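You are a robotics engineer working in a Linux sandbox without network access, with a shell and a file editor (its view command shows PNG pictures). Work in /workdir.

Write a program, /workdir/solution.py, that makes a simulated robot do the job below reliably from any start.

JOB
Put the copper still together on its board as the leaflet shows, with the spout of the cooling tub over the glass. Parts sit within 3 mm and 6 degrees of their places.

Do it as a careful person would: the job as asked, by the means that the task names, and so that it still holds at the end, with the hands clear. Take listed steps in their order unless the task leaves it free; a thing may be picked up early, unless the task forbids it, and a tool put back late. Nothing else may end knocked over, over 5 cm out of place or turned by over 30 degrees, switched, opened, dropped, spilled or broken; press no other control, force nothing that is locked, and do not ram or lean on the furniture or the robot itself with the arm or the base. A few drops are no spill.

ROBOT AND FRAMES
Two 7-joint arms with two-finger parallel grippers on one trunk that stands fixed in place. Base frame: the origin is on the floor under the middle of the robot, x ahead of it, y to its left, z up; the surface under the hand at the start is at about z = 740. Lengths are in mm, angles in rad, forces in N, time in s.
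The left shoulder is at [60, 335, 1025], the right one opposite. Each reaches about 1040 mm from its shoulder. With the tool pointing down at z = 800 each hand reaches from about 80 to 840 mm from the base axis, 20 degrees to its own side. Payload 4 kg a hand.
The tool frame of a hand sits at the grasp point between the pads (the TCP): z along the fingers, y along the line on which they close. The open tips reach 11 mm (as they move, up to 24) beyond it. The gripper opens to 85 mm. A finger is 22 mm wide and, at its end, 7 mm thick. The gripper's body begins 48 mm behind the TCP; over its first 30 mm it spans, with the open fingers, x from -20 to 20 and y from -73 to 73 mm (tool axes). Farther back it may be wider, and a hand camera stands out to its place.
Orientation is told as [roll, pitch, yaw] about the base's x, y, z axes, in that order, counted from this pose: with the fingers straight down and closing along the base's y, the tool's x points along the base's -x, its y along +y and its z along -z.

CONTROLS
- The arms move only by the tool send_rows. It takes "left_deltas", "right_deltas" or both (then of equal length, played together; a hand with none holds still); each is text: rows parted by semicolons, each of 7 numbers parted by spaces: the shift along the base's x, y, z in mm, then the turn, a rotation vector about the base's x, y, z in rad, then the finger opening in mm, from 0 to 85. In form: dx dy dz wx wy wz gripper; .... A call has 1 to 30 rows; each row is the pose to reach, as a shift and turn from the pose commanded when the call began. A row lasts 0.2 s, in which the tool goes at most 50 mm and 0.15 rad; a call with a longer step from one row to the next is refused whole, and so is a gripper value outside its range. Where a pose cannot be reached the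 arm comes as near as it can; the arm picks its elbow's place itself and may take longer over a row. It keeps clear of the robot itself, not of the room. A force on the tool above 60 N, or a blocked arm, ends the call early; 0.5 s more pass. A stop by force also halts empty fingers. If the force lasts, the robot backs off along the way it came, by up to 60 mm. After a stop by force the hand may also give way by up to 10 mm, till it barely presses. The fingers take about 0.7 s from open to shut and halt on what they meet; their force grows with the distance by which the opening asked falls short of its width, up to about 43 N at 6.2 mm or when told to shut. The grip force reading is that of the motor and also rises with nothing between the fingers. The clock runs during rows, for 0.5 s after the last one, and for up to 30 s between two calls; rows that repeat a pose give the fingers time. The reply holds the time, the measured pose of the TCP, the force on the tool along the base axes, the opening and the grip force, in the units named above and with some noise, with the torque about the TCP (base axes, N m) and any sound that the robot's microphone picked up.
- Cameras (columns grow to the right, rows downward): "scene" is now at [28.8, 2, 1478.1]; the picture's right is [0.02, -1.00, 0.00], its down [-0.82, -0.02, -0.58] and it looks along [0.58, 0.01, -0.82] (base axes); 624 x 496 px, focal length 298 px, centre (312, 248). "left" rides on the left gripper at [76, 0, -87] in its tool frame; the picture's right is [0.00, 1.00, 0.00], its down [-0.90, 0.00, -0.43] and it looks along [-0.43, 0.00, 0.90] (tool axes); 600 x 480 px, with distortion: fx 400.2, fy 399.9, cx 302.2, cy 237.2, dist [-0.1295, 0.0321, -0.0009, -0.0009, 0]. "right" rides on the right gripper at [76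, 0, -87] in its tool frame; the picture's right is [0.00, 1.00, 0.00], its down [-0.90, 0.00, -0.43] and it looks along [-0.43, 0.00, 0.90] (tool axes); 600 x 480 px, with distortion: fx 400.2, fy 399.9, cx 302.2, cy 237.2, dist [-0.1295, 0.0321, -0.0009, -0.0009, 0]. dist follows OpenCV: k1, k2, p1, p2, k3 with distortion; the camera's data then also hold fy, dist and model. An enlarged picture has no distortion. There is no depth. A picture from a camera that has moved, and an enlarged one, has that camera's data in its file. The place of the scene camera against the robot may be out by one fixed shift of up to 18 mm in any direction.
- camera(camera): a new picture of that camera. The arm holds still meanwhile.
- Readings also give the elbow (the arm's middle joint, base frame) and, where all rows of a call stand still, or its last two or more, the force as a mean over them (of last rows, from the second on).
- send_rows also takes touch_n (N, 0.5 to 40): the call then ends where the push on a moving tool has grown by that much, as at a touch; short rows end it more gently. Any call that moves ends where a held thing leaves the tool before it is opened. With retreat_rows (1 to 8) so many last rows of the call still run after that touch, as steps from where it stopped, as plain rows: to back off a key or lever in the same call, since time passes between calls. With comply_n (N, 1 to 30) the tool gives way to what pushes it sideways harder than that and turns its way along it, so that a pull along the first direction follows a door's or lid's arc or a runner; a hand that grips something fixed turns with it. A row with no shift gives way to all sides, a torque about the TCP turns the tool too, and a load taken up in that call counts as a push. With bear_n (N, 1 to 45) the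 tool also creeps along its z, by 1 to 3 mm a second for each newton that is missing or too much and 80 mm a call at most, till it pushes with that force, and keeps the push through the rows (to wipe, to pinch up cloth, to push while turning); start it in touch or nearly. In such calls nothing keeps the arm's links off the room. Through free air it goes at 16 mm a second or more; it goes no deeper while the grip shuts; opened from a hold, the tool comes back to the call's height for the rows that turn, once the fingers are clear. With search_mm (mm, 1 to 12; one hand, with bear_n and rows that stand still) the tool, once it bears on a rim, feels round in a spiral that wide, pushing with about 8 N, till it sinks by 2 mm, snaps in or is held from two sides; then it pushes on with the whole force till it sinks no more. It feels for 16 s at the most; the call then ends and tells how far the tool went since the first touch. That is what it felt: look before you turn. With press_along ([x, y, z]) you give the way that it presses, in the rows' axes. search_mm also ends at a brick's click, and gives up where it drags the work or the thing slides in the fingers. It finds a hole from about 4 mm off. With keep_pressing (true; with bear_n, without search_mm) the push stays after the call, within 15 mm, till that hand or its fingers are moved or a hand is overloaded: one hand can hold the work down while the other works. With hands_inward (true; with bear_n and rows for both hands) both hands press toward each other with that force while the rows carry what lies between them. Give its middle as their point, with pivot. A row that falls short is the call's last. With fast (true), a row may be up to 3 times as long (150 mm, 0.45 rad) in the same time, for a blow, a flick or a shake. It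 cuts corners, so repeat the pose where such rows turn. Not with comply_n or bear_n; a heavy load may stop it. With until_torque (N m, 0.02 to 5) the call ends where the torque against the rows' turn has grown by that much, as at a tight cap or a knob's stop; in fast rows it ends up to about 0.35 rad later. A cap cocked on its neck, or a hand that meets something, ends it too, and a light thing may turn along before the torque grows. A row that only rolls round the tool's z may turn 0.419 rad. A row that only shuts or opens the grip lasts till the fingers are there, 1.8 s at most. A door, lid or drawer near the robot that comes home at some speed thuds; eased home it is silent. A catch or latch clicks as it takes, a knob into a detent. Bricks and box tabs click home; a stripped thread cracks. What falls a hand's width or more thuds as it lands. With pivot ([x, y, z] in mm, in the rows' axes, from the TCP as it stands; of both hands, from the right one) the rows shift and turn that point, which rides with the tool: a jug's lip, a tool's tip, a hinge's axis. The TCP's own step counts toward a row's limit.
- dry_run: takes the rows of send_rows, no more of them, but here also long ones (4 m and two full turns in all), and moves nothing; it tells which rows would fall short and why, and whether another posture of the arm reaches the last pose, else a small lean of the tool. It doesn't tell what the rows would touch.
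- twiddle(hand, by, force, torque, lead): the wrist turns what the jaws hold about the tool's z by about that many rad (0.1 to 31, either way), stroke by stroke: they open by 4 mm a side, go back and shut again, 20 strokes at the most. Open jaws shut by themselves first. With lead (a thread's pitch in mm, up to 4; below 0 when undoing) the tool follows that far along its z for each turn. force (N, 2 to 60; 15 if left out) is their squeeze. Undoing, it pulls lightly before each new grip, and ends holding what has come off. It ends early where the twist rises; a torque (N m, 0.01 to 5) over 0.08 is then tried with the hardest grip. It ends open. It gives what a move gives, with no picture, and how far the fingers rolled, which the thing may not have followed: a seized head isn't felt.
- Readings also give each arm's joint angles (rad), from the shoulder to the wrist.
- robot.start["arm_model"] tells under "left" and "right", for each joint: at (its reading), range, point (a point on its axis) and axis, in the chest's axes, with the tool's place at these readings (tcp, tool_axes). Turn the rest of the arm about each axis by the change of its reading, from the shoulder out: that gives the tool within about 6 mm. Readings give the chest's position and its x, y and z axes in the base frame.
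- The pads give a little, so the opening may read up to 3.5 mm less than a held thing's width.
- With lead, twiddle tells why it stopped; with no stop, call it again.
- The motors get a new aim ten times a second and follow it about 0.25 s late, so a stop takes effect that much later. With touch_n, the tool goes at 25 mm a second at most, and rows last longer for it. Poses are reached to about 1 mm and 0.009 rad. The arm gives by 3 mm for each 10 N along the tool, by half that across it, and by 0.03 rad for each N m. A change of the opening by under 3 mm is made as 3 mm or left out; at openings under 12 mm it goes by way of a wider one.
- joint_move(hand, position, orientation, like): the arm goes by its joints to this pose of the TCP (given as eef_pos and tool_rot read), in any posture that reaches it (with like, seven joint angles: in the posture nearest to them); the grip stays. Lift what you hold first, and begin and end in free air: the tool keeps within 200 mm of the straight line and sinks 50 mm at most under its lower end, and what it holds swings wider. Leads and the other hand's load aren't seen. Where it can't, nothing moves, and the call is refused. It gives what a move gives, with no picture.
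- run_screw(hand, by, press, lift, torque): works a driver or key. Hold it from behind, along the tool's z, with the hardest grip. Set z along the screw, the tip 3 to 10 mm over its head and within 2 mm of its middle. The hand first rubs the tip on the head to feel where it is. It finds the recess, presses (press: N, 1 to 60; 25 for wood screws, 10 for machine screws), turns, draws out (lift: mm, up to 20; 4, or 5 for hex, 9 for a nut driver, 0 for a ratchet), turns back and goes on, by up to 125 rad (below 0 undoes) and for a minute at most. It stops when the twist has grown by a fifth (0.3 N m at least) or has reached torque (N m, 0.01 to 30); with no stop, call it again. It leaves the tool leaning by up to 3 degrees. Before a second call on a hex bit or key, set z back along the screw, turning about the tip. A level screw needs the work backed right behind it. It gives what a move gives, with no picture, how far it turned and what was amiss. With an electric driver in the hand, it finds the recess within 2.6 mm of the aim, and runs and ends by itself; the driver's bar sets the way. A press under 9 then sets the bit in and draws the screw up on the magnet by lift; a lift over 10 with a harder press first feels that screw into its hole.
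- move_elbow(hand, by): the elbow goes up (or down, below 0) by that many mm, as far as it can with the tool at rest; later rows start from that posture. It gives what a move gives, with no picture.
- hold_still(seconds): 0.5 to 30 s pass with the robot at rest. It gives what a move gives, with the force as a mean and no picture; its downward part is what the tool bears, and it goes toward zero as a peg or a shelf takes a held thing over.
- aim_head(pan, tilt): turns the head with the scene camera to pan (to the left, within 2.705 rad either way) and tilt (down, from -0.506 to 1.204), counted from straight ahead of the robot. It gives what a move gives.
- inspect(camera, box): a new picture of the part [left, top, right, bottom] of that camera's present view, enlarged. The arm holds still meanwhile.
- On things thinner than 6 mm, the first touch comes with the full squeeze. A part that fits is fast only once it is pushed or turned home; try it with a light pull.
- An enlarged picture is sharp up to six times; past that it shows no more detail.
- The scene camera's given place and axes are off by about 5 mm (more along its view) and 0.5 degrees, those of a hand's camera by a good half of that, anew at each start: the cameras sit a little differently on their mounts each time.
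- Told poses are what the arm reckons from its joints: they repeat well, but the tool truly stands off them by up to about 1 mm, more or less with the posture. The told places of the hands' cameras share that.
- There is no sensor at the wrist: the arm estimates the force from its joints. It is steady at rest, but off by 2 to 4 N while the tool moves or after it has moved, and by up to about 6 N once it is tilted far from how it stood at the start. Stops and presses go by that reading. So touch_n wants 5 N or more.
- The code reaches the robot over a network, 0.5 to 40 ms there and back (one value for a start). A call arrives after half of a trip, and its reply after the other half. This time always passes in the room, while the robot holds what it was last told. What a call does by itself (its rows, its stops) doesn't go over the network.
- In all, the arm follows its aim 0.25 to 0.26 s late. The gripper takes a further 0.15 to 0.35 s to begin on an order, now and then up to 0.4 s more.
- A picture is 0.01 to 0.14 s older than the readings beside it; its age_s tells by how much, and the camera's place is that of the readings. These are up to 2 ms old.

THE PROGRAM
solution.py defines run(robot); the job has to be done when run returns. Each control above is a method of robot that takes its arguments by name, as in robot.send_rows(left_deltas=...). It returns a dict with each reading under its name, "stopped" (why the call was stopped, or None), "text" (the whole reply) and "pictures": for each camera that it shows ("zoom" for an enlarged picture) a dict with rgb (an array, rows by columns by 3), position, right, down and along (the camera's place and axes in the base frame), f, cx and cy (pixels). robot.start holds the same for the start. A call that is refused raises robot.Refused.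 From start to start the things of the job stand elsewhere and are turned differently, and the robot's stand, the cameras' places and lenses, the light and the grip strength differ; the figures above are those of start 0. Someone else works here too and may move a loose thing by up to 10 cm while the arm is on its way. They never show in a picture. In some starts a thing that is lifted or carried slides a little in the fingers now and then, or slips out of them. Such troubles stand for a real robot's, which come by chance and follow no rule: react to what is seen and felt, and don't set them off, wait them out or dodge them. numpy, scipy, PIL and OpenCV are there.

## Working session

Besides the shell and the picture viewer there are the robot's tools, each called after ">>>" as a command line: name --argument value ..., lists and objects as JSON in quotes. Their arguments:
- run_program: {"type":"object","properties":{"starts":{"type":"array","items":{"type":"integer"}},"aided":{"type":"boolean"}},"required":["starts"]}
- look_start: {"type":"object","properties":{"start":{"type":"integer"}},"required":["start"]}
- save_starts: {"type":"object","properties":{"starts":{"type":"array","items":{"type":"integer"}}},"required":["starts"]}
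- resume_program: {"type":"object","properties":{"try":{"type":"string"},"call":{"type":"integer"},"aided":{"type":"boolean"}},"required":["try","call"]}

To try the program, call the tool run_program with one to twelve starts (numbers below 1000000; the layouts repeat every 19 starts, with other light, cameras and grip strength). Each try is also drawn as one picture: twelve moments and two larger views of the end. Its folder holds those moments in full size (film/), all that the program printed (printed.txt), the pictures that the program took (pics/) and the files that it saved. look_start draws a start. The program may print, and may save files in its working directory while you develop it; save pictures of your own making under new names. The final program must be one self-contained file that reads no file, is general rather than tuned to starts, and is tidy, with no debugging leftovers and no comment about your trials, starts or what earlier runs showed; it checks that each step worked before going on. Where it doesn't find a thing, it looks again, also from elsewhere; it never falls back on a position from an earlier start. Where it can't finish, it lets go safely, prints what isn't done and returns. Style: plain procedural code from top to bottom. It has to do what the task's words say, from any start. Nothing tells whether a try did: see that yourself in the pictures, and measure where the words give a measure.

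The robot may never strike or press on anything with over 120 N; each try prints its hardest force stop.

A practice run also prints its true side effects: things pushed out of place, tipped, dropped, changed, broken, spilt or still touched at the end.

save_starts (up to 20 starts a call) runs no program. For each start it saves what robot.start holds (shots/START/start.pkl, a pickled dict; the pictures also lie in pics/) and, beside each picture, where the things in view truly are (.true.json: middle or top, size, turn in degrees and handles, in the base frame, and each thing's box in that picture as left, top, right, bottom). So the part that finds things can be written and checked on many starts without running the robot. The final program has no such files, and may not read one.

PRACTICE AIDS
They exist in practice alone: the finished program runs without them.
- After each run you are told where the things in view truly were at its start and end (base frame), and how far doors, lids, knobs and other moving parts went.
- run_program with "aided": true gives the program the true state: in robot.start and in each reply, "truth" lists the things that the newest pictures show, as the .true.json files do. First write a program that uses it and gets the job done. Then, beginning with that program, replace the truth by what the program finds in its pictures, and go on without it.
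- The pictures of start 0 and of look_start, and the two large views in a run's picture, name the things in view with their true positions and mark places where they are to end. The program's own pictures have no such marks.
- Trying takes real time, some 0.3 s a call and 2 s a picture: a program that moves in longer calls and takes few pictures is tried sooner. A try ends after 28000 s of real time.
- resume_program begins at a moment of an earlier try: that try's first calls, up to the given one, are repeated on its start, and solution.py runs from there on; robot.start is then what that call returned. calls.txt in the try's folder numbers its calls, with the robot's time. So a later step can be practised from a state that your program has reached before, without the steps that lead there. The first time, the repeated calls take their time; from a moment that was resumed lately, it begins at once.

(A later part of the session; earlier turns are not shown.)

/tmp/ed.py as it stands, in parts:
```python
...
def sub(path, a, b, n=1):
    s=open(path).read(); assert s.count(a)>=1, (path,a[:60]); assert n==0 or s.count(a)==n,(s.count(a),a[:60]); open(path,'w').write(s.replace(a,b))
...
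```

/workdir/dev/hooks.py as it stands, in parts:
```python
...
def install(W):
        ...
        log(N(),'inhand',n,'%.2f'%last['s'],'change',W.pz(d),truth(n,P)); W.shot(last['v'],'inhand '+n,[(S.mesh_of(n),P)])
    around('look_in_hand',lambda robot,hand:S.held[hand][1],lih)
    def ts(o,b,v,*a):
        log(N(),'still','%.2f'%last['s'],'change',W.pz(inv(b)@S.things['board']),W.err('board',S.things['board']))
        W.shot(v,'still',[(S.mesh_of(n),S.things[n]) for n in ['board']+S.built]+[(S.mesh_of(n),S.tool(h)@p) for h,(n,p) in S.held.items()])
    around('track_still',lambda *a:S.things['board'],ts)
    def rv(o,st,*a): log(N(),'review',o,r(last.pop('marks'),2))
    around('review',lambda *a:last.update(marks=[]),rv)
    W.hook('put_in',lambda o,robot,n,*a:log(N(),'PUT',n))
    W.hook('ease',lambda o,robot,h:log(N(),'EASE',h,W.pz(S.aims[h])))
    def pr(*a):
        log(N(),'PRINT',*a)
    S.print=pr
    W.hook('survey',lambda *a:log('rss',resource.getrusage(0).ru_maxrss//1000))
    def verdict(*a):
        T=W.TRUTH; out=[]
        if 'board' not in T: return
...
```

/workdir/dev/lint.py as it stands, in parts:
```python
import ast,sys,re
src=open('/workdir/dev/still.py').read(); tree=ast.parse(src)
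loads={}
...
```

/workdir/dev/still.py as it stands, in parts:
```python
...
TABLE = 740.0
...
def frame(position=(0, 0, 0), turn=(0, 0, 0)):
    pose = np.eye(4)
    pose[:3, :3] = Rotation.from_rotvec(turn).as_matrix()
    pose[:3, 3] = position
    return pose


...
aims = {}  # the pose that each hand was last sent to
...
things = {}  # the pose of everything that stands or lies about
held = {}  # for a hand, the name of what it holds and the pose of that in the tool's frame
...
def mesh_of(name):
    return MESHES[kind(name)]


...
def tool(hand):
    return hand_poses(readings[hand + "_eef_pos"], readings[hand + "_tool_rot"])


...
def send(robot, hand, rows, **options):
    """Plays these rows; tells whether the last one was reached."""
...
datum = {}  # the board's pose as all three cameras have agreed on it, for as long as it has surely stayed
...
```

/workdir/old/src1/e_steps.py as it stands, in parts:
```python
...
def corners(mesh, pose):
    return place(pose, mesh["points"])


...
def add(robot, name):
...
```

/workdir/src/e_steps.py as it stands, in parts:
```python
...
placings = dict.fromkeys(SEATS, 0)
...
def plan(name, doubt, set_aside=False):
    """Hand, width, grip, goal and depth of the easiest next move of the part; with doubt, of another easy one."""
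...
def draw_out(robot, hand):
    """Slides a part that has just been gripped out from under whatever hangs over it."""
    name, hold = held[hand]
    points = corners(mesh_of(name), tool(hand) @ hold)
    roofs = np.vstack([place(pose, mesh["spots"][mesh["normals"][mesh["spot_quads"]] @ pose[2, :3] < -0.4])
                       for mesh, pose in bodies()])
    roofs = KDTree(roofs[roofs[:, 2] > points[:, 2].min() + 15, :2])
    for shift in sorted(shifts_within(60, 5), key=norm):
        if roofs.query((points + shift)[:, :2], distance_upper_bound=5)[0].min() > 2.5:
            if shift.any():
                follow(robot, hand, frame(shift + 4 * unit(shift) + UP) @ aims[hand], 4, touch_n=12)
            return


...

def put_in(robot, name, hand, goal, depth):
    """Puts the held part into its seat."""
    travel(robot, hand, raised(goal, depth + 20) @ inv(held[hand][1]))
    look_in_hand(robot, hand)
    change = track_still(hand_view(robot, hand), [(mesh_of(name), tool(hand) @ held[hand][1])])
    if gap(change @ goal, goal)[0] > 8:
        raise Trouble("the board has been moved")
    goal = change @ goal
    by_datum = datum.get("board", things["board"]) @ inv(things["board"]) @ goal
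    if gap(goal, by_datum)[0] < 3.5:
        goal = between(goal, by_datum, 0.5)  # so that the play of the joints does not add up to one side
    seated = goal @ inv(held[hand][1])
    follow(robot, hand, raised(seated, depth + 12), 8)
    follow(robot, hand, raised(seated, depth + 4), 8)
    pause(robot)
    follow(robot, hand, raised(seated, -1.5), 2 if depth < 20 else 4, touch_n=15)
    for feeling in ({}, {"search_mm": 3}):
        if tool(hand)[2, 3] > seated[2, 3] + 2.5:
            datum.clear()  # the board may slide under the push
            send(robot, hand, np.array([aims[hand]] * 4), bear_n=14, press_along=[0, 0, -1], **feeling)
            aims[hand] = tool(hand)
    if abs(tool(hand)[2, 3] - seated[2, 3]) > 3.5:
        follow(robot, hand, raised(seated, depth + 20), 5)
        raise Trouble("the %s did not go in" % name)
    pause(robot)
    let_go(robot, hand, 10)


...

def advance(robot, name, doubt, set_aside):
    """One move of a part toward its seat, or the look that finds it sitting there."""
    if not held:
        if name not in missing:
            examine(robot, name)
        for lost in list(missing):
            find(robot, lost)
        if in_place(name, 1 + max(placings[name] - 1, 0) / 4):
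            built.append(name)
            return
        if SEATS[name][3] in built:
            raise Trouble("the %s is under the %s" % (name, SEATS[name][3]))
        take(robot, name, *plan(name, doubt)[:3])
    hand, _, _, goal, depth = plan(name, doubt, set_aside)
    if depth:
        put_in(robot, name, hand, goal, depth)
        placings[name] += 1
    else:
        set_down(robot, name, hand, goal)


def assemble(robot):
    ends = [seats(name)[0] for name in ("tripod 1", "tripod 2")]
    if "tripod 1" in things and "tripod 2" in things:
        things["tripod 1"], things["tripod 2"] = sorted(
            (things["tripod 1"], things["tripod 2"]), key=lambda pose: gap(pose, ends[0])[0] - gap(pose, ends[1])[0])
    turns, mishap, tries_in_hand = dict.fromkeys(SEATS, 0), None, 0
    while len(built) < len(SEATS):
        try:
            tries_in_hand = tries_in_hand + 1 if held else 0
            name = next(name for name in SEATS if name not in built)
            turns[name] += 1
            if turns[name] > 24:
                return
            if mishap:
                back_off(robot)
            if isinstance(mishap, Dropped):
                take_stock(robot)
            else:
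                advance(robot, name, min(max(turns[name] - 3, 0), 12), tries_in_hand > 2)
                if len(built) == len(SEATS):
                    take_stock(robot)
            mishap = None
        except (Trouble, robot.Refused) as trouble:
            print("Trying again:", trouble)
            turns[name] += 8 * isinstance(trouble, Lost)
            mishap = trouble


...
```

```bash
cd /workdir && export OMP_NUM_THREADS=1 && cat dev/ed.py dev/mk.sh dev/brief.sh dev/mode_off.py; cat dev/mode.json; python - <<'EOF'
import sys; sys.path.insert(0,'/workdir/dev')
from ed import sub
sub('src/e_steps.py','''    """Slides a part that has just been gripped out from under whatever hangs over it."""
    name, hold = held[hand]
    points = corners(mesh_of(name), tool(hand) @ hold)
''','''    """Slides a part that has just been gripped on the table or the board out from under whatever hangs over it."""
    name, hold = held[hand]
    points = corners(mesh_of(name), tool(hand) @ hold)
    if points[:, 2].min() > TABLE + 30:
        return
''')
EOF
dev/mk.sh; python dev/lint.py
cp dev/mode.py dev/mode_offsets.py
cat > dev/mode.py <<'EOF'
"""practice only: every part is judged out of place once after its first placing"""
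import numpy as np,sys
def install(W,around):
    S=W.S; seen=set(); f0=S.in_place
    def ip(name,leeway=1.0):
        if sys._getframe(1).f_code.co_name=='advance' and S.placings[name]==1 and name not in seen:
            seen.add(name); W.log('FORCED RELIFT',name); return False
        return f0(name,leeway)
    S.in_place=ip
EOF
```

```text
import re
def sub(path, a, b, n=1):
    s=open(path).read(); assert s.count(a)>=1, (path,a[:60]); assert n==0 or s.count(a)==n,(s.count(a),a[:60]); open(path,'w').write(s.replace(a,b))
def between(path, a, b, new):
    s=open(path).read(); i=s.index(a); j=s.index(b,i) if b else len(s); open(path,'w').write(s[:i]+new+s[j:])
#!/bin/bash
cat /workdir/src/[a-z]_*.py > /workdir/dev/still.py
#!/bin/bash
# brief.sh RUN [from to]
grep -v "^  #" /workdir/runs/$1*/log.txt | grep -v "^   mark" | awk -F'[# ]' -v a=${2:-0} -v b=${3:-99999} '($2>=a && $2<=b) || !/^#/' | cut -c1-${4:-200}
"""practice only: makes parts fall"""
import json,numpy as np
def install(W,around):
    S=W.S; cfg=json.load(open('/workdir/dev/mode.json')); st={}
    if cfg.get('only') and W.SHOTS[0] is None and False: return
    f0=S.send
    def send(robot,hand,rows,**o):
        if not st:
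            rng=st['rng']=np.random.default_rng(int(abs(sum(robot.start['left_eef_pos']))*10)+cfg.get('seed',0))
            names=cfg.get('parts') or list(S.SEATS)
            st['todo']=set(rng.choice(names,min(cfg['count'],len(names)),replace=False)); W.log('DROPS',*st['todo'])
        if hand in S.held and S.held[hand][0] in st['todo'] and len(rows)>5 and not o:
            rng=st['rng']; name=S.held[hand][0]; st['todo'].discard(name)
            k=int(rng.integers(1,max(2,len(rows)*cfg.get('far',1))))
            rows=rows[:k+3]
            if cfg.get('tilt'):
                a=rng.uniform(0,2*np.pi); P=S.raised(S.aims[hand],50); P=S.frame(P[:3,3])@S.frame(turn=cfg['tilt']*np.array([np.cos(a),np.sin(a),0]))@S.frame(-P[:3,3])@P
                S.rise(robot,hand,50); S.follow(robot,hand,P,30); rows=np.array([S.aims[hand]]*4); k=0
            t=S.rows_text(S.aims[hand],rows,0).split(';')
            t=[x if j<k-1 else ' '.join(x.split()[:6]+[str(min(85,S.openings[hand]+30))]) for j,x in enumerate(t)]
            rep=dict(robot.send_rows(**{hand+'_deltas':';'.join(t)})); rep['stopped']='left the tool'
            W.log('#%d DROP'%W.NP[0],name,W.r(rep[hand+'_eef_pos'],0))
            S.take_in(rep)
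        return f0(robot,hand,rows,**o)
    S.send=send
{"count":1,"far":0.8,"parts":["thermometer"],"seed":1}
unused top ['run']
1767 lines; longest 120
```

>>> run_program --starts '[107,96,3,12]' --aided true

```text
start 107: the program ran to its end; ended at 989 s after 853 calls; force stops 0; side effects: none; picture: runs/032_start107/film.png
truly, at the start (base frame, mm): still board middle [511.0, 73.0, 753.0], turned -94.0 degrees; spirit burner middle [630.0, 300.0, 758.0], turned 81.0 degrees; iron tripod middle [388.0, 336.0, 767.0], turned 72.0 degrees; iron tripod middle [493.0, -207.0, 767.0], turned 5.0 degrees; copper boiler middle [517.0, 503.0, 783.0], turned 25.0 degrees; brass sieve middle [665.0, 201.0, 759.0], turned -146.0 degrees; onion head middle [662.0, 55.0, 777.0], turned 9.0 degrees; tasting glass middle [477.0, -375.0, 762.0], turned 81.0 degrees; cooling tub middle [609.0, -383.0, 781.0], turned 83.0 degrees; copper coil middle [639.0, -204.0, 792.0], turned -6.0 degrees; swan neck middle [348.0, 36.0, 799.0], turned -89.0 degrees; dial thermometer middle [658.0, -50.0, 754.0], turned 26.0 degrees; thermometer rest middle [380.0, -110.0, 749.0], turned -90.0 degrees; pipe rest middle [348.0, 36.0, 768.0], turned -89.0 degrees; leaflet middle [865.0, 278.0, 873.0], turned -86.0 degrees
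truly, at the end (base frame, mm): still board middle [511.0, 73.0, 753.0], turned -94.0 degrees; spirit burner middle [517.0, 168.0, 776.0], turned 63.0 degrees; iron tripod middle [520.0, 168.0, 785.0], turned -4.0 degrees; iron tripod middle [507.0, 22.0, 785.0], turned 87.0 degrees; copper boiler middle [516.0, 168.0, 847.0], turned -23.0 degrees; brass sieve middle [516.0, 168.0, 892.0], turned -150.0 degrees; onion head middle [517.0, 168.0, 917.0], turned 20.0 degrees; tasting glass middle [503.0, -60.0, 780.0], turned 122.0 degrees; cooling tub middle [507.0, 4.0, 845.0], turned -91.0 degrees; copper coil middle [507.0, 18.0, 868.0], turned -92.0 degrees; swan neck middle [512.0, 93.0, 957.0], turned -94.0 degrees; dial thermometer middle [515.0, 143.0, 1009.0], turned -93.0 degrees
VERDICT ok burn 0.7/0 trip 1.3/0 trip 0.4/1 boil 1.7/0 siev 1.9/0 head 0.8/0 gla

start 96: the program ran to its end; ended at 1081 s after 919 calls; force stops 0; side effects: none; picture: runs/032_start96/film.png
truly, at the start (base frame, mm): still board middle [709.0, 58.0, 753.0], turned 92.0 degrees; spirit burner middle [502.0, 404.0, 758.0], turned 123.0 degrees; iron tripod middle [443.0, 261.0, 767.0], turned 173.0 degrees; iron tripod middle [466.0, -272.0, 767.0], turned 21.0 degrees; copper boiler middle [646.0, 509.0, 783.0], turned -99.0 degrees; brass sieve middle [572.0, 35.0, 759.0], turned -4.0 degrees; onion head middle [559.0, 214.0, 777.0], turned -10.0 degrees; tasting glass middle [765.0, -262.0, 762.0], turned -154.0 degrees; cooling tub middle [649.0, -427.0, 781.0], turned -41.0 degrees; copper coil middle [558.0, -101.0, 792.0], turned 86.0 degrees; swan neck middle [433.0, 57.0, 799.0], turned -84.0 degrees; dial thermometer middle [367.0,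 -40.0, 754.0], turned -87.0 degrees; pipe rest middle [433.0, 57.0, 768.0], turned -84.0 degrees; thermometer rest middle [430.0, -110.0, 749.0], turned -90.0 degrees
truly, at the end (base frame, mm): still board middle [708.0, 58.0, 753.0], turned 92.0 degrees; spirit burner middle [711.0, -36.0, 776.0], turned 33.0 degrees; iron tripod middle [706.0, 109.0, 785.0], turned -88.0 degrees; iron tripod middle [713.0, -33.0, 785.0], turned 62.0 degrees; copper boiler middle [711.0, -36.0, 847.0], turned -126.0 degrees; brass sieve middle [711.0, -35.0, 892.0], turned -45.0 degrees; onion head middle [711.0, -36.0, 917.0], turned -38.0 degrees; tasting glass middle [704.0, 192.0, 780.0], turned 164.0 degrees; cooling tub middle [707.0, 127.0, 845.0], turned 91.0 degrees; copper coil middle [706.0, 114.0, 868.0], turned 93.0 degrees; swan neck middle [709.0, 40.0, 957.0], turned 92.0 degrees; dial thermometer middle [710.0, -10.0, 1009.0], turned 92.0 degrees
VERDICT ok burn 1.0/0 trip 0.8/0 trip 0.4/0 boil 1.1/0 siev 2.2/0 head 1.1/0 gla

start 3: the program ran to its end; ended at 941 s after 838 calls; force stops 0; side effects: none; picture: runs/032_start3/film.png
truly, at the start (base frame, mm): still board middle [475.0, 2.0, 753.0], turned 96.0 degrees; spirit burner middle [392.0, 480.0, 758.0], turned 160.0 degrees; iron tripod middle [381.0, 310.0, 767.0], turned -6.0 degrees; iron tripod middle [320.0, -290.0, 767.0], turned -175.0 degrees; copper boiler middle [563.0, 412.0, 783.0], turned 88.0 degrees; brass sieve middle [305.0, 182.0, 759.0], turned 9.0 degrees; onion head middle [580.0, 255.0, 777.0], turned 69.0 degrees; tasting glass middle [436.0, -439.0, 762.0], turned 155.0 degrees; cooling tub middle [733.0, -332.0, 781.0], turned 171.0 degrees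; copper coil middle [659.0, -166.0, 792.0], turned 100.0 degrees; swan neck middle [339.0, -1.0, 799.0], turned -94.0 degrees; dial thermometer middle [449.0, -320.0, 754.0], turned 12.0 degrees; thermometer rest middle [330.0, -160.0, 749.0], turned -90.0 degrees; pipe rest middle [339.0, -1.0, 768.0], turned -94.0 degrees; leaflet middle [827.0, 191.0, 873.0], turned -96.0 degrees
truly, at the end (base frame, mm): still board middle [475.0, 2.0, 753.0], turned 96.0 degrees; spirit burner middle [486.0, -92.0, 776.0], turned 92.0 degrees; iron tripod middle [470.0, 54.0, 785.0], turned -84.0 degrees; iron tripod middle [482.0, -93.0, 785.0], turned -173.0 degrees; copper boiler middle [486.0, -92.0, 847.0], turned 32.0 degrees; onion head middle [486.0, -92.0, 917.0], turned 30.0 degrees; tasting glass middle [461.0, 135.0, 780.0], turned -155.0 degrees; cooling tub middle [468.0, 72.0, 845.0], turned 96.0 degrees; copper coil middle [470.0, 56.0, 868.0], turned 97.0 degrees; swan neck middle [478.0, -18.0, 957.0], turned 96.0 degrees; dial thermometer middle [484.0, -67.0, 1009.0], turned 98.0 degrees
VERDICT ok burn 1.2/0 trip 0.6/1 trip 1.0/0 boil 1.3/0 siev 1.5/0 head 1.3/0 gla

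start 12: the program ran to its end; ended at 997 s after 858 calls; force stops 0; side effects: none; picture: runs/032_start12/film.png
truly, at the start (base frame, mm): still board middle [511.0, 73.0, 753.0], turned -94.0 degrees; spirit burner middle [630.0, 300.0, 758.0], turned 81.0 degrees; iron tripod middle [388.0, 336.0, 767.0], turned 72.0 degrees; iron tripod middle [493.0, -207.0, 767.0], turned 5.0 degrees; copper boiler middle [517.0, 503.0, 783.0], turned 25.0 degrees; brass sieve middle [665.0, 201.0, 759.0], turned -146.0 degrees; onion head middle [662.0, 55.0, 777.0], turned 9.0 degrees; tasting glass middle [477.0, -375.0, 762.0], turned 81.0 degrees; cooling tub middle [609.0, -383.0, 781.0], turned 83.0 degrees; copper coil middle [639.0, -204.0, 792.0], turned -6.0 degrees; swan neck middle [348.0, 36.0, 799.0], turned -89.0 degrees; dial thermometer middle [658.0, -50.0, 754.0], turned 26.0 degrees; pipe rest middle [348.0, 36.0, 768.0], turned -89.0 degrees; thermometer rest middle [380.0, -110.0, 749.0], turned -90.0 degrees; leaflet middle [865.0, 278.0, 873.0], turned -86.0 degrees
truly, at the end (base frame, mm): still board middle [511.0, 73.0, 753.0], turned -94.0 degrees; spirit burner middle [516.0, 167.0, 776.0], turned 63.0 degrees; iron tripod middle [520.0, 169.0, 785.0], turned -4.0 degrees; iron tripod middle [507.0, 23.0, 785.0], turned 87.0 degrees; copper boiler middle [516.0, 168.0, 847.0], turned -9.0 degrees; brass sieve middle [516.0, 169.0, 892.0], turned -149.0 degrees; onion head middle [516.0, 169.0, 917.0], turned 7.0 degrees; tasting glass middle [503.0, -59.0, 780.0], turned 121.0 degrees; cooling tub middle [507.0, 6.0, 845.0], turned -92.0 degrees; copper coil middle [507.0, 19.0, 868.0], turned -94.0 degrees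; swan neck middle [512.0, 94.0, 957.0], turned -93.0 degrees; dial thermometer middle [516.0, 143.0, 1009.0], turned -95.0 degrees
VERDICT ok burn 1.8/0 trip 1.9/0 trip 1.3/1 boil 1.7/0 siev 2.3/0 head 2.1/0 gla
```

```bash
cd /workdir && for r in runs/032_*; do echo == $r; grep -E "PRINT|VERDICT|search_mm|bear_n|touch_n': 12" $r/log.txt | cut -c1-230; grep -c "FORCED" $r/log.txt; grep "PLAN" $r/log.txt | grep -c "depth 0"; done
```

```text
== runs/032_start107
#853 PRINT The still is put together.
VERDICT ok burn 0.7/0 trip 1.3/0 trip 0.4/1 boil 1.7/0 siev 1.9/0 head 0.8/0 glas 1.3/0 tub 0.8/3 coil 0.7/2 neck 1.5/0 ther 1.6/1 rss 356 t 988
11
0
== runs/032_start12
#858 PRINT The still is put together.
VERDICT ok burn 1.8/0 trip 1.9/0 trip 1.3/1 boil 1.7/0 siev 2.3/0 head 2.1/0 glas 1.4/0 tub 1.5/2 coil 1.1/0 neck 1.8/1 ther 1.4/1 rss 342 t 996
11
0
== runs/032_start3
#838 PRINT The still is put together.
VERDICT ok burn 1.2/0 trip 0.6/1 trip 1.0/0 boil 1.3/0 siev 1.5/0 head 1.3/0 glas 0.7/0 tub 1.9/0 coil 1.2/1 neck 1.7/0 ther 2.0/2 rss 336 t 940
11
0
== runs/032_start96
#919 PRINT The still is put together.
VERDICT ok burn 1.0/0 trip 0.8/0 trip 0.4/0 boil 1.1/0 siev 2.2/0 head 1.1/0 glas 1.3/0 tub 1.4/1 coil 1.3/1 neck 2.5/0 ther 1.3/0 rss 350 t 1081
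11
2
```

```bash
cd /workdir && export OMP_NUM_THREADS=1 && python - <<'EOF'
import sys; sys.path.insert(0,'/workdir/dev')
from ed import sub
p='src/e_steps.py'
sub(p,'''def put_in(robot, name, hand, goal, depth):
    """Puts the held part into its seat."""''','''def put_in(robot, name, hand, goal, depth, feel):
    """Puts the held part into its seat; with feel, it feels its way in if it comes down on the rim."""''')
sub(p,'''    for feeling in ({}, {"search_mm": 3}):
        if tool(hand)[2, 3] > seated[2, 3] + 2.5:
            datum.clear()  # the board may slide under the push
            send(robot, hand, np.array([aims[hand]] * 4), bear_n=14, press_along=[0, 0, -1], **feeling)
            aims[hand] = tool(hand)
''','''    if feel and tool(hand)[2, 3] > seated[2, 3] + 2.5:
        datum.clear()  # the board may slide under the push
        send(robot, hand, np.array([aims[hand]] * 2), bear_n=14, search_mm=3, press_along=[0, 0, -1])
        aims[hand] = tool(hand)
''')
sub(p,'def advance(robot, name, doubt, set_aside):','def advance(robot, name, doubt, tries_in_hand):')
sub(p,'''    hand, _, _, goal, depth = plan(name, doubt, set_aside)
    if depth:
        put_in(robot, name, hand, goal, depth)''','''    hand, _, _, goal, depth = plan(name, doubt, set_aside=tries_in_hand > 2)
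    if depth:
        put_in(robot, name, hand, goal, depth, feel=tries_in_hand > 0)''')
sub(p,'min(max(turns[name] - 3, 0), 12), tries_in_hand > 2)','min(max(turns[name] - 3, 0), 12), tries_in_hand)')
EOF
dev/mk.sh; python dev/lint.py
cp dev/mode.py dev/mode_relift.py
cat > dev/mode.py <<'EOF'
"""practice only: after the last look, each part is thought to sit 4-12 mm off where it does, once"""
import numpy as np,sys
def install(W,around):
    S=W.S; seen=set(); f0=S.track_still; st={}
    def ts(v,o):
        c=f0(v,o); rng=st.setdefault('rng',np.random.default_rng(int(abs(S.things['board'][1,3]))))
        for hand,(name,hold) in list(S.held.items()):
            if name not in seen:
                seen.add(name); d=np.array([rng.choice([-1,1])*rng.uniform(4,12),0,-rng.uniform(0,4)*(rng.random()<0.4)])
                S.held[hand]=name,S.frame(d)@hold; W.log('FORCED SLIDE',name,W.r(d))
        return c
    S.track_still=ts
EOF
```

```text
unused top ['run']
1766 lines; longest 120
```

>>> run_program --starts '[1,2,6,8]' --aided true

```text
start 1: the program ran to its end; ended at 211 s after 153 calls; force stops 0; side effects: none; picture: runs/033_start1/film.png
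truly, at the start (base frame, mm): still board middle [709.0, 58.0, 753.0], turned 92.0 degrees; spirit burner middle [502.0, 404.0, 758.0], turned 123.0 degrees; iron tripod middle [443.0, 261.0, 767.0], turned 173.0 degrees; iron tripod middle [466.0, -272.0, 767.0], turned 21.0 degrees; copper boiler middle [646.0, 509.0, 783.0], turned -99.0 degrees; brass sieve middle [572.0, 35.0, 759.0], turned -4.0 degrees; onion head middle [559.0, 214.0, 777.0], turned -10.0 degrees; tasting glass middle [765.0, -262.0, 762.0], turned -154.0 degrees; cooling tub middle [649.0, -427.0, 781.0], turned -41.0 degrees; copper coil middle [558.0, -101.0, 792.0], turned 86.0 degrees; swan neck middle [433.0, 57.0, 799.0], turned -84.0 degrees; dial thermometer middle [367.0, -40.0, 754.0], turned -87.0 degrees; thermometer rest middle [430.0, -110.0, 749.0], turned -90.0 degrees; pipe rest middle [433.0, 57.0, 768.0], turned -84.0 degrees
truly, at the end (base frame, mm): still board middle [709.0, 58.0, 753.0], turned 92.0 degrees; spirit burner middle [711.0, -36.0, 776.0], turned 33.0 degrees; iron tripod middle [443.0, 261.0, 767.0], turned 173.0 degrees; iron tripod middle [466.0, -272.0, 767.0], turned 21.0 degrees; copper boiler middle [646.0, 509.0, 783.0], turned -99.0 degrees; brass sieve middle [572.0, 35.0, 759.0], turned -4.0 degrees; onion head middle [559.0, 214.0, 777.0], turned -10.0 degrees; tasting glass middle [765.0, -262.0, 762.0], turned -154.0 degrees; cooling tub middle [649.0, -427.0, 781.0], turned -41.0 degrees; copper coil middle [558.0, -101.0, 792.0], turned 86.0 degrees; swan neck middle [433.0, 57.0, 799.0], turned -84.0 degrees; dial thermometer middle [367.0, -40.0, 754.0], turned -87.0 degrees; thermometer rest middle [430.0, -110.0, 749.0], turned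 -90.0 degrees; pipe rest middle [433.0, 57.0, 768.0], turned -84.0 degrees; cider bottle middle [980.0, -370.0, 890.0], turned -133.0 degrees
; after(out,*a,**k); return out
                   ~~~~~^^^^^^^^^^^^
TypeError: install.<locals>.<lambda>() got an unexpected keyword argument 'feel'

start 2: the program ran to its end; ended at 152 s after 105 calls; force stops 0; side effects: none; picture: runs/033_start2/film.png
truly, at the start (base frame, mm): still board middle [398.0, -42.0, 753.0], turned -88.0 degrees; spirit burner middle [253.0, 379.0, 758.0], turned 116.0 degrees; iron tripod middle [332.0, 236.0, 767.0], turned 157.0 degrees; iron tripod middle [290.0, -399.0, 767.0], turned -97.0 degrees; copper boiler middle [470.0, 412.0, 783.0], turned 129.0 degrees; brass sieve middle [254.0, 93.0, 759.0], turned 17.0 degrees; onion head middle [509.0, 238.0, 777.0], turned 14.0 degrees; tasting glass middle [607.0, -363.0, 762.0], turned -131.0 degrees; cooling tub middle [468.0, -327.0, 781.0], turned 11.0 degrees; copper coil middle [603.0, -81.0, 792.0], turned 121.0 degrees; swan neck middle [256.0, -74.0, 799.0], turned -90.0 degrees; dial thermometer middle [393.0, -558.0, 754.0], turned 51.0 degrees; thermometer rest middle [280.0, -210.0, 749.0], turned -90.0 degrees; pipe rest middle [256.0, -74.0, 768.0], turned -90.0 degrees; leaflet middle [695.0, 343.0, 873.0], turned -90.0 degrees; cider bottle middle [830.0, -470.0, 890.0], turned -133.0 degrees
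truly, at the end (base frame, mm): still board middle [398.0, -42.0, 753.0], turned -88.0 degrees; spirit burner middle [394.0, 53.0, 776.0], turned 131.0 degrees; iron tripod middle [332.0, 236.0, 767.0], turned 157.0 degrees; iron tripod middle [290.0, -399.0, 767.0], turned -97.0 degrees; copper boiler middle [470.0, 412.0, 783.0], turned 129.0 degrees; brass sieve middle [254.0, 93.0, 759.0], turned 17.0 degrees; onion head middle [509.0, 238.0, 777.0], turned 14.0 degrees; tasting glass middle [607.0, -363.0, 762.0], turned -131.0 degrees; cooling tub middle [468.0, -327.0, 781.0], turned 11.0 degrees; copper coil middle [603.0, -81.0, 792.0], turned 121.0 degrees; swan neck middle [256.0, -74.0, 799.0], turned -90.0 degrees; pipe rest middle [256.0, -74.0, 768.0], turned -90.0 degrees; thermometer rest middle [280.0, -210.0, 749.0], turned -90.0 degrees; leaflet middle [695.0, 343.0, 873.0], turned -90.0 degrees
; after(out,*a,**k); return out
                   ~~~~~^^^^^^^^^^^^
TypeError: install.<locals>.<lambda>() got an unexpected keyword argument 'feel'

start 6: the program ran to its end; ended at 147 s after 104 calls; force stops 0; side effects: none; picture: runs/033_start6/film.png
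truly, at the start (base frame, mm): still board middle [415.0, -51.0, 753.0], turned -90.0 degrees; spirit burner middle [496.0, 435.0, 758.0], turned -151.0 degrees; iron tripod middle [324.0, 286.0, 767.0], turned -125.0 degrees; iron tripod middle [283.0, -396.0, 767.0], turned 143.0 degrees; copper boiler middle [496.0, 231.0, 783.0], turned 167.0 degrees; brass sieve middle [264.0, 121.0, 759.0], turned 70.0 degrees; onion head middle [553.0, 42.0, 777.0], turned -90.0 degrees; tasting glass middle [316.0, -533.0, 762.0], turned 83.0 degrees; cooling tub middle [451.0, -402.0, 781.0], turned -103.0 degrees; copper coil middle [604.0, -129.0, 792.0], turned 90.0 degrees; swan neck middle [270.0, -27.0, 799.0], turned -95.0 degrees; dial thermometer middle [299.0, -289.0, 754.0], turned -170.0 degrees; cider bottle middle [830.0, -470.0, 890.0], turned -133.0 degrees; cider bottle middle [800.0, -580.0, 890.0], turned -129.0 degrees; pipe rest middle [270.0, -27.0, 768.0], turned -95.0 degrees; leaflet middle [761.0, 197.0, 873.0], turned -86.0 degrees
truly, at the end (base frame, mm): still board middle [415.0, -51.0, 753.0], turned -90.0 degrees; spirit burner middle [415.0, 45.0, 776.0], turned 133.0 degrees; iron tripod middle [324.0, 286.0, 767.0], turned -125.0 degrees; iron tripod middle [283.0, -396.0, 767.0], turned 143.0 degrees; copper boiler middle [496.0, 231.0, 783.0], turned 167.0 degrees; brass sieve middle [264.0, 121.0, 759.0], turned 70.0 degrees; onion head middle [553.0, 42.0, 777.0], turned -90.0 degrees; tasting glass middle [316.0, -533.0, 762.0], turned 83.0 degrees; cooling tub middle [451.0, -402.0, 781.0], turned -103.0 degrees; copper coil middle [604.0, -129.0, 792.0], turned 90.0 degrees; swan neck middle [270.0, -27.0, 799.0], turned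 -95.0 degrees; dial thermometer middle [299.0, -289.0, 754.0], turned -170.0 degrees; pipe rest middle [270.0, -27.0, 768.0], turned -95.0 degrees; thermometer rest middle [280.0, -210.0, 749.0], turned -90.0 degrees; leaflet middle [761.0, 197.0, 873.0], turned -86.0 degrees
; after(out,*a,**k); return out
                   ~~~~~^^^^^^^^^^^^
TypeError: install.<locals>.<lambda>() got an unexpected keyword argument 'feel'

start 8: the program ran to its end; ended at 131 s after 101 calls; force stops 0; side effects: none; picture: runs/033_start8/film.png
truly, at the start (base frame, mm): still board middle [453.0, 2.0, 753.0], turned -92.0 degrees; spirit burner middle [437.0, 250.0, 758.0], turned 83.0 degrees; iron tripod middle [311.0, 324.0, 767.0], turned -171.0 degrees; iron tripod middle [351.0, -278.0, 767.0], turned 104.0 degrees; copper boiler middle [473.0, 463.0, 783.0], turned 109.0 degrees; brass sieve middle [592.0, 50.0, 759.0], turned -165.0 degrees; onion head middle [613.0, -128.0, 777.0], turned -74.0 degrees; tasting glass middle [416.0, -408.0, 762.0], turned -7.0 degrees; cooling tub middle [607.0, -400.0, 781.0], turned -156.0 degrees; copper coil middle [576.0, -255.0, 792.0], turned 103.0 degrees; swan neck middle [339.0, 38.0, 799.0], turned -90.0 degrees; dial thermometer middle [430.0, -503.0, 754.0], turned 47.0 degrees; pipe rest middle [339.0, 38.0, 768.0], turned -90.0 degrees; thermometer rest middle [330.0, -160.0, 749.0], turned -90.0 degrees; cider bottle middle [850.0, -530.0, 890.0], turned -129.0 degrees; cider bottle middle [880.0, -420.0, 890.0], turned -133.0 degrees
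truly, at the end (base frame, mm): still board middle [453.0, 2.0, 753.0], turned -92.0 degrees; spirit burner middle [457.0, 97.0, 776.0], turned 95.0 degrees; iron tripod middle [311.0, 324.0, 767.0], turned -171.0 degrees; iron tripod middle [351.0, -278.0, 767.0], turned 104.0 degrees; copper boiler middle [473.0, 463.0, 783.0], turned 109.0 degrees; brass sieve middle [592.0, 50.0, 759.0], turned -165.0 degrees; onion head middle [613.0, -128.0, 777.0], turned -74.0 degrees; tasting glass middle [416.0, -408.0, 762.0], turned -7.0 degrees; cooling tub middle [607.0, -400.0, 781.0], turned -156.0 degrees; copper coil middle [576.0, -255.0, 792.0], turned 103.0 degrees; swan neck middle [339.0, 38.0, 799.0], turned -90.0 degrees; dial thermometer middle [430.0, -503.0, 754.0], turned 47.0 degrees; pipe rest middle [339.0, 38.0, 768.0], turned -90.0 degrees; thermometer rest middle [330.0, -160.0, 749.0], turned -90.0 degrees; leaflet middle [774.0, 386.0, 873.0], turned -91.0 degrees
; after(out,*a,**k); return out
                   ~~~~~^^^^^^^^^^^^
TypeError: install.<locals>.<lambda>() got an unexpected keyword argument 'feel'
```

```bash
cd /workdir && sed -i "s/W.hook('put_in',lambda o,robot,n,\*a:/W.hook('put_in',lambda o,robot,n,*a,**k:/" dev/hooks.py && grep -n "put_in" dev/hooks.py
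```

```text
71:    W.hook('put_in',lambda o,robot,n,*a,**k:log(N(),'PUT',n))
```

>>> run_program --starts '[1,2,6,8]' --aided true

```text
start 1: the program ran to its end; ended at 3979 s after 1793 calls; force stops 0; side effects: none; picture: runs/034_start1/film.png
truly, at the start (base frame, mm): still board middle [709.0, 58.0, 753.0], turned 92.0 degrees; spirit burner middle [502.0, 404.0, 758.0], turned 123.0 degrees; iron tripod middle [443.0, 261.0, 767.0], turned 173.0 degrees; iron tripod middle [466.0, -272.0, 767.0], turned 21.0 degrees; copper boiler middle [646.0, 509.0, 783.0], turned -99.0 degrees; brass sieve middle [572.0, 35.0, 759.0], turned -4.0 degrees; onion head middle [559.0, 214.0, 777.0], turned -10.0 degrees; tasting glass middle [765.0, -262.0, 762.0], turned -154.0 degrees; cooling tub middle [649.0, -427.0, 781.0], turned -41.0 degrees; copper coil middle [558.0, -101.0, 792.0], turned 86.0 degrees; swan neck middle [433.0, 57.0, 799.0], turned -84.0 degrees; dial thermometer middle [367.0, -40.0, 754.0], turned -87.0 degrees; thermometer rest middle [430.0, -110.0, 749.0], turned -90.0 degrees; pipe rest middle [433.0, 57.0, 768.0], turned -84.0 degrees
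truly, at the end (base frame, mm): still board middle [709.0, 58.0, 753.0], turned 92.0 degrees; spirit burner middle [712.0, -37.0, 776.0], turned 18.0 degrees; iron tripod middle [704.0, 116.0, 785.0], turned 152.0 degrees; iron tripod middle [713.0, -40.0, 785.0], turned -58.0 degrees; copper boiler middle [710.0, -37.0, 847.0], turned -125.0 degrees; brass sieve middle [709.0, -38.0, 892.0], turned -46.0 degrees; onion head middle [711.0, -38.0, 917.0], turned 18.0 degrees; tasting glass middle [705.0, 191.0, 780.0], turned 147.0 degrees; cooling tub middle [707.0, 128.0, 845.0], turned 91.0 degrees; copper coil middle [708.0, 112.0, 868.0], turned 92.0 degrees; swan neck middle [709.0, 36.0, 957.0], turned 91.0 degrees; dial thermometer middle [1084.0, -145.0, 745.0], turned 20.0 degrees
VERDICT BAD ['sieve', 'thermometer'] burn 0.3/0 trip 1.2/0 trip 1.3/0 boil 2.4/0

start 2: the program ran to its end; ended at 832 s after 653 calls; force stops 0; side effects: none; picture: runs/034_start2/film.png
truly, at the start (base frame, mm): still board middle [398.0, -42.0, 753.0], turned -88.0 degrees; spirit burner middle [253.0, 379.0, 758.0], turned 116.0 degrees; iron tripod middle [332.0, 236.0, 767.0], turned 157.0 degrees; iron tripod middle [290.0, -399.0, 767.0], turned -97.0 degrees; copper boiler middle [470.0, 412.0, 783.0], turned 129.0 degrees; brass sieve middle [254.0, 93.0, 759.0], turned 17.0 degrees; onion head middle [509.0, 238.0, 777.0], turned 14.0 degrees; tasting glass middle [607.0, -363.0, 762.0], turned -131.0 degrees; cooling tub middle [468.0, -327.0, 781.0], turned 11.0 degrees; copper coil middle [603.0, -81.0, 792.0], turned 121.0 degrees; swan neck middle [256.0, -74.0, 799.0], turned -90.0 degrees; dial thermometer middle [393.0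, -558.0, 754.0], turned 51.0 degrees; thermometer rest middle [280.0, -210.0, 749.0], turned -90.0 degrees; pipe rest middle [256.0, -74.0, 768.0], turned -90.0 degrees; leaflet middle [695.0, 343.0, 873.0], turned -90.0 degrees; cider bottle middle [830.0, -470.0, 890.0], turned -133.0 degrees
truly, at the end (base frame, mm): still board middle [397.0, -42.0, 753.0], turned -88.0 degrees; iron tripod middle [392.0, 56.0, 785.0], turned 122.0 degrees; iron tripod middle [403.0, -99.0, 785.0], turned -28.0 degrees; copper boiler middle [393.0, 54.0, 847.0], turned 72.0 degrees; onion head middle [393.0, 53.0, 917.0], turned -13.0 degrees; tasting glass middle [402.0, -174.0, 780.0], turned -100.0 degrees; cooling tub middle [401.0, -112.0, 845.0], turned -86.0 degrees; copper coil middle [399.0, -98.0, 868.0], turned -85.0 degrees; swan neck middle [396.0, -23.0, 957.0], turned -88.0 degrees; dial thermometer middle [394.0, 26.0, 1009.0], turned -88.0 degrees
VERDICT ok burn 0.3/0 trip 0.2/0 trip 1.0/0 boil 1.4/0 siev 1.1/0 head 0.8/0 gla

start 6: the program ran to its end; ended at 4445 s after 1966 calls; force stops 0; side effects: still gauge on the floor; picture: runs/034_start6/film.png
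truly, at the start (base frame, mm): still board middle [415.0, -51.0, 753.0], turned -90.0 degrees; spirit burner middle [496.0, 435.0, 758.0], turned -151.0 degrees; iron tripod middle [324.0, 286.0, 767.0], turned -125.0 degrees; iron tripod middle [283.0, -396.0, 767.0], turned 143.0 degrees; copper boiler middle [496.0, 231.0, 783.0], turned 167.0 degrees; brass sieve middle [264.0, 121.0, 759.0], turned 70.0 degrees; onion head middle [553.0, 42.0, 777.0], turned -90.0 degrees; tasting glass middle [316.0, -533.0, 762.0], turned 83.0 degrees; cooling tub middle [451.0, -402.0, 781.0], turned -103.0 degrees; copper coil middle [604.0, -129.0, 792.0], turned 90.0 degrees; swan neck middle [270.0, -27.0, 799.0], turned -95.0 degrees; dial thermometer middle [299.0, -289.0, 754.0], turned -170.0 degrees; cider bottle middle [830.0, -470.0, 890.0], turned -133.0 degrees; cider bottle middle [800.0, -580.0, 890.0], turned -129.0 degrees; pipe rest middle [270.0, -27.0, 768.0], turned -95.0 degrees; leaflet middle [761.0, 197.0, 873.0], turned -86.0 degrees
truly, at the end (base frame, mm): still board middle [415.0, -51.0, 753.0], turned -90.0 degrees; spirit burner middle [415.0, 45.0, 776.0], turned 151.0 degrees; iron tripod middle [413.0, 48.0, 785.0], turned 120.0 degrees; iron tripod middle [411.0, -107.0, 785.0], turned -150.0 degrees; copper boiler middle [414.0, 46.0, 847.0], turned 140.0 degrees; onion head middle [414.0, 45.0, 917.0], turned -91.0 degrees; tasting glass middle [414.0, -183.0, 780.0], turned 70.0 degrees; cooling tub middle [414.0, -118.0, 845.0], turned -89.0 degrees; copper coil middle [414.0, -106.0, 868.0], turned -90.0 degrees; swan neck middle [414.0, -31.0, 957.0], turned -90.0 degrees
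VERDICT BAD ['thermometer'] burn 1.0/0 trip 0.9/0 trip 1.2/0 boil 2.3/0 siev 1.7

start 8: the program ran to its end; ended at 701 s after 605 calls; force stops 0; side effects: none; picture: runs/034_start8/film.png
truly, at the start (base frame, mm): still board middle [453.0, 2.0, 753.0], turned -92.0 degrees; spirit burner middle [437.0, 250.0, 758.0], turned 83.0 degrees; iron tripod middle [311.0, 324.0, 767.0], turned -171.0 degrees; iron tripod middle [351.0, -278.0, 767.0], turned 104.0 degrees; copper boiler middle [473.0, 463.0, 783.0], turned 109.0 degrees; brass sieve middle [592.0, 50.0, 759.0], turned -165.0 degrees; onion head middle [613.0, -128.0, 777.0], turned -74.0 degrees; tasting glass middle [416.0, -408.0, 762.0], turned -7.0 degrees; cooling tub middle [607.0, -400.0, 781.0], turned -156.0 degrees; copper coil middle [576.0, -255.0, 792.0], turned 103.0 degrees; swan neck middle [339.0, 38.0, 799.0], turned -90.0 degrees; dial thermometer middle [430.0, -503.0, 754.0], turned 47.0 degrees; pipe rest middle [339.0, 38.0, 768.0], turned -90.0 degrees; thermometer rest middle [330.0, -160.0, 749.0], turned -90.0 degrees; cider bottle middle [850.0, -530.0, 890.0], turned -129.0 degrees; cider bottle middle [880.0, -420.0, 890.0], turned -133.0 degrees
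truly, at the end (base frame, mm): still board middle [453.0, 2.0, 753.0], turned -92.0 degrees; spirit burner middle [458.0, 97.0, 776.0], turned 96.0 degrees; iron tripod middle [456.0, 101.0, 785.0], turned 118.0 degrees; iron tripod middle [451.0, -48.0, 785.0], turned 88.0 degrees; copper boiler middle [458.0, 98.0, 847.0], turned 62.0 degrees; brass sieve middle [457.0, 98.0, 892.0], turned -168.0 degrees; onion head middle [458.0, 98.0, 917.0], turned -62.0 degrees; tasting glass middle [447.0, -131.0, 780.0], turned -24.0 degrees; cooling tub middle [451.0, -67.0, 845.0], turned -92.0 degrees; copper coil middle [451.0, -53.0, 868.0], turned -92.0 degrees; swan neck middle [454.0, 22.0, 958.0], turned -92.0 degrees; dial thermometer middle [456.0, 72.0, 1009.0], turned -91.0 degrees
VERDICT ok burn 1.7/0 trip 1.6/0 trip 1.4/0 boil 2.1/0 siev 1.6/0 head 2.1/0 gla
```

```bash
cd /workdir; for r in runs/034_*; do echo == $r; grep -E "PRINT|VERDICT|FORCED|search_mm" $r/log.txt | cut -c1-130 | head -40 | awk '{printf "%s | ", $0} END{print ""}' | sed 's/PRINT Trying again: //g; s/FORCED SLIDE/\n S/g'; done
```

```text
== runs/034_start1

 S burner [-7.7, 0.0, -3.4] | #89 the burner did not go in | 
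 S tripod 1 [7.2, 0.0, -0.0] | #138 the tripod 1 did not go in | #178 the left hand was stopped on its way | #181 the left hand was stopped on its way | #184 the left hand was stopped on its way | #186 the left hand was stopped on its way | 
 S tripod 2 [-6.3, 0.0, -1.3] | #237 the tripod 2 did not go in | 
 S boiler [7.9, 0.0, -0.0] | #284 the boiler did not go in | 
 S sieve [9.2, 0.0, -0.3] | #331 the sieve did not go in | 
 S head [8.4, 0.0, -2.0] | #420 the head did not go in | 
 S glass [-11.7, 0.0, -0.0] | 
 S tub [9.5, 0.0, -0.0] | #592 the tub did not go in | 
 S coil [-10.0, 0.0, -0.0] | 
 S neck [11.8, 0.0, -2.0] | #691 the neck did not go in | 
 S thermometer [9.0, 0.0, -0.0] | #874 the thermometer is not where it was | #913 there is no way to move the thermometer | #930 there is no way to move the thermometer | #1200 the thermometer is nowhere to be seen | #1367 there is no way to move the thermometer | #1644 the thermometer is nowhere to be seen | #1787 there is no way to move the thermometer | #1793 PRINT Not in place: thermometer | VERDICT BAD ['sieve', 'thermometer'] burn 0.3/0 trip 1.2/0 trip 1.3/0 boil 2.4/0 siev 3.6/0 head 1.8/0 glas 0.6/0 tub 1.6/1 coil 1 | 
== runs/034_start2

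 S burner [-7.5, 0.0, -0.0] | #90 the burner did not go in | 
 S tripod 1 [4.8, 0.0, -0.0] | 
 S tripod 2 [5.0, 0.0, -1.8] | 
 S boiler [11.4, 0.0, -0.0] | #209 the boiler did not go in | 
 S sieve [5.8, 0.0, -2.2] | #256 the sieve did not go in | #260 the sieve has turned in the fingers | 
 S head [-10.6, 0.0, -0.0] | #307 the head did not go in | 
 S glass [11.8, 0.0, -0.0] | #353 the glass did not go in | 
 S tub [-5.6, 0.0, -1.9] | #397 the tub did not go in | 
 S coil [9.5, 0.0, -0.0] | 
 S neck [-6.6, 0.0, -0.0] | #487 the neck did not go in | #511 the thermometer is not where it was | 
 S thermometer [5.0, 0.0, -1.9] | #653 PRINT The still is put together. | VERDICT ok burn 0.3/0 trip 0.2/0 trip 1.0/0 boil 1.4/0 siev 1.1/0 head 0.8/0 glas 1.0/0 tub 2.0/2 coil 1.3/3 neck 1.7/0 ther 1.4/0 | 
== runs/034_start6
#63 the burner is not where it was | 
 S burner [-6.5, 0.0, -1.0] | #101 the burner did not go in | #103 the burner has turned in the fingers | 
 S tripod 1 [10.3, 0.0, -0.0] | #149 the tripod 1 did not go in | 
 S tripod 2 [-7.4, 0.0, -0.0] | #199 the tripod 2 did not go in | 
 S boiler [10.3, 0.0, -0.0] | #246 the boiler did not go in | 
 S sieve [11.9, 0.0, -0.0] | #294 the sieve did not go in | 
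 S head [-11.5, 0.0, -0.0] | #341 the head did not go in | 
 S glass [-5.9, 0.0, -0.2] | #387 the glass did not go in | 
 S tub [6.9, 0.0, -0.4] | 
 S coil [-6.8, 0.0, -2.2] | 
 S neck [-8.4, 0.0, -0.0] | #603 the neck did not go in | 
 S thermometer [10.0, 0.0, -1.5] | #932 the fingers missed the thermometer | #1262 the thermometer is nowhere to be seen | #1608 the thermometer is nowhere to be seen | #1961 the thermometer is nowhere to be seen | #1966 PRINT Not in place: thermometer | VERDICT BAD ['thermometer'] burn 1.0/0 trip 0.9/0 trip 1.2/0 boil 2.3/0 siev 1.7/0 head 1.5/0 glas 1.4/0 tub 2.0/1 coil 1.2/0 neck | 
== runs/034_start8

 S burner [5.9, 0.0, -0.0] | #82 the burner did not go in | #87 the burner has turned in the fingers | 
 S tripod 1 [-4.8, 0.0, -0.0] | #136 the tripod 1 did not go in | 
 S tripod 2 [-9.9, 0.0, -0.5] | #185 the tripod 2 did not go in | 
 S boiler [-8.1, 0.0, -0.0] | #231 the boiler did not go in | 
 S sieve [-11.7, 0.0, -0.0] | #278 the sieve did not go in | 
 S head [9.6, 0.0, -1.2] | #325 the head did not go in | 
 S glass [-6.4, 0.0, -0.0] | #375 the glass did not go in | 
 S tub [8.7, 0.0, -0.0] | #427 the tub did not go in | 
 S coil [-9.7, 0.0, -1.5] | #489 the coil did not go in | 
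 S neck [-9.3, 0.0, -3.7] | #533 the neck did not go in | 
 S thermometer [6.4, 0.0, -0.0] | #581 the thermometer did not go in | #605 PRINT The still is put together. | VERDICT ok burn 1.7/0 trip 1.6/0 trip 1.4/0 boil 2.1/0 siev 1.6/0 head 2.1/0 glas 1.4/0 tub 0.8/0 coil 0.7/0 neck 1.4/0 ther 1.4/1 | 
```

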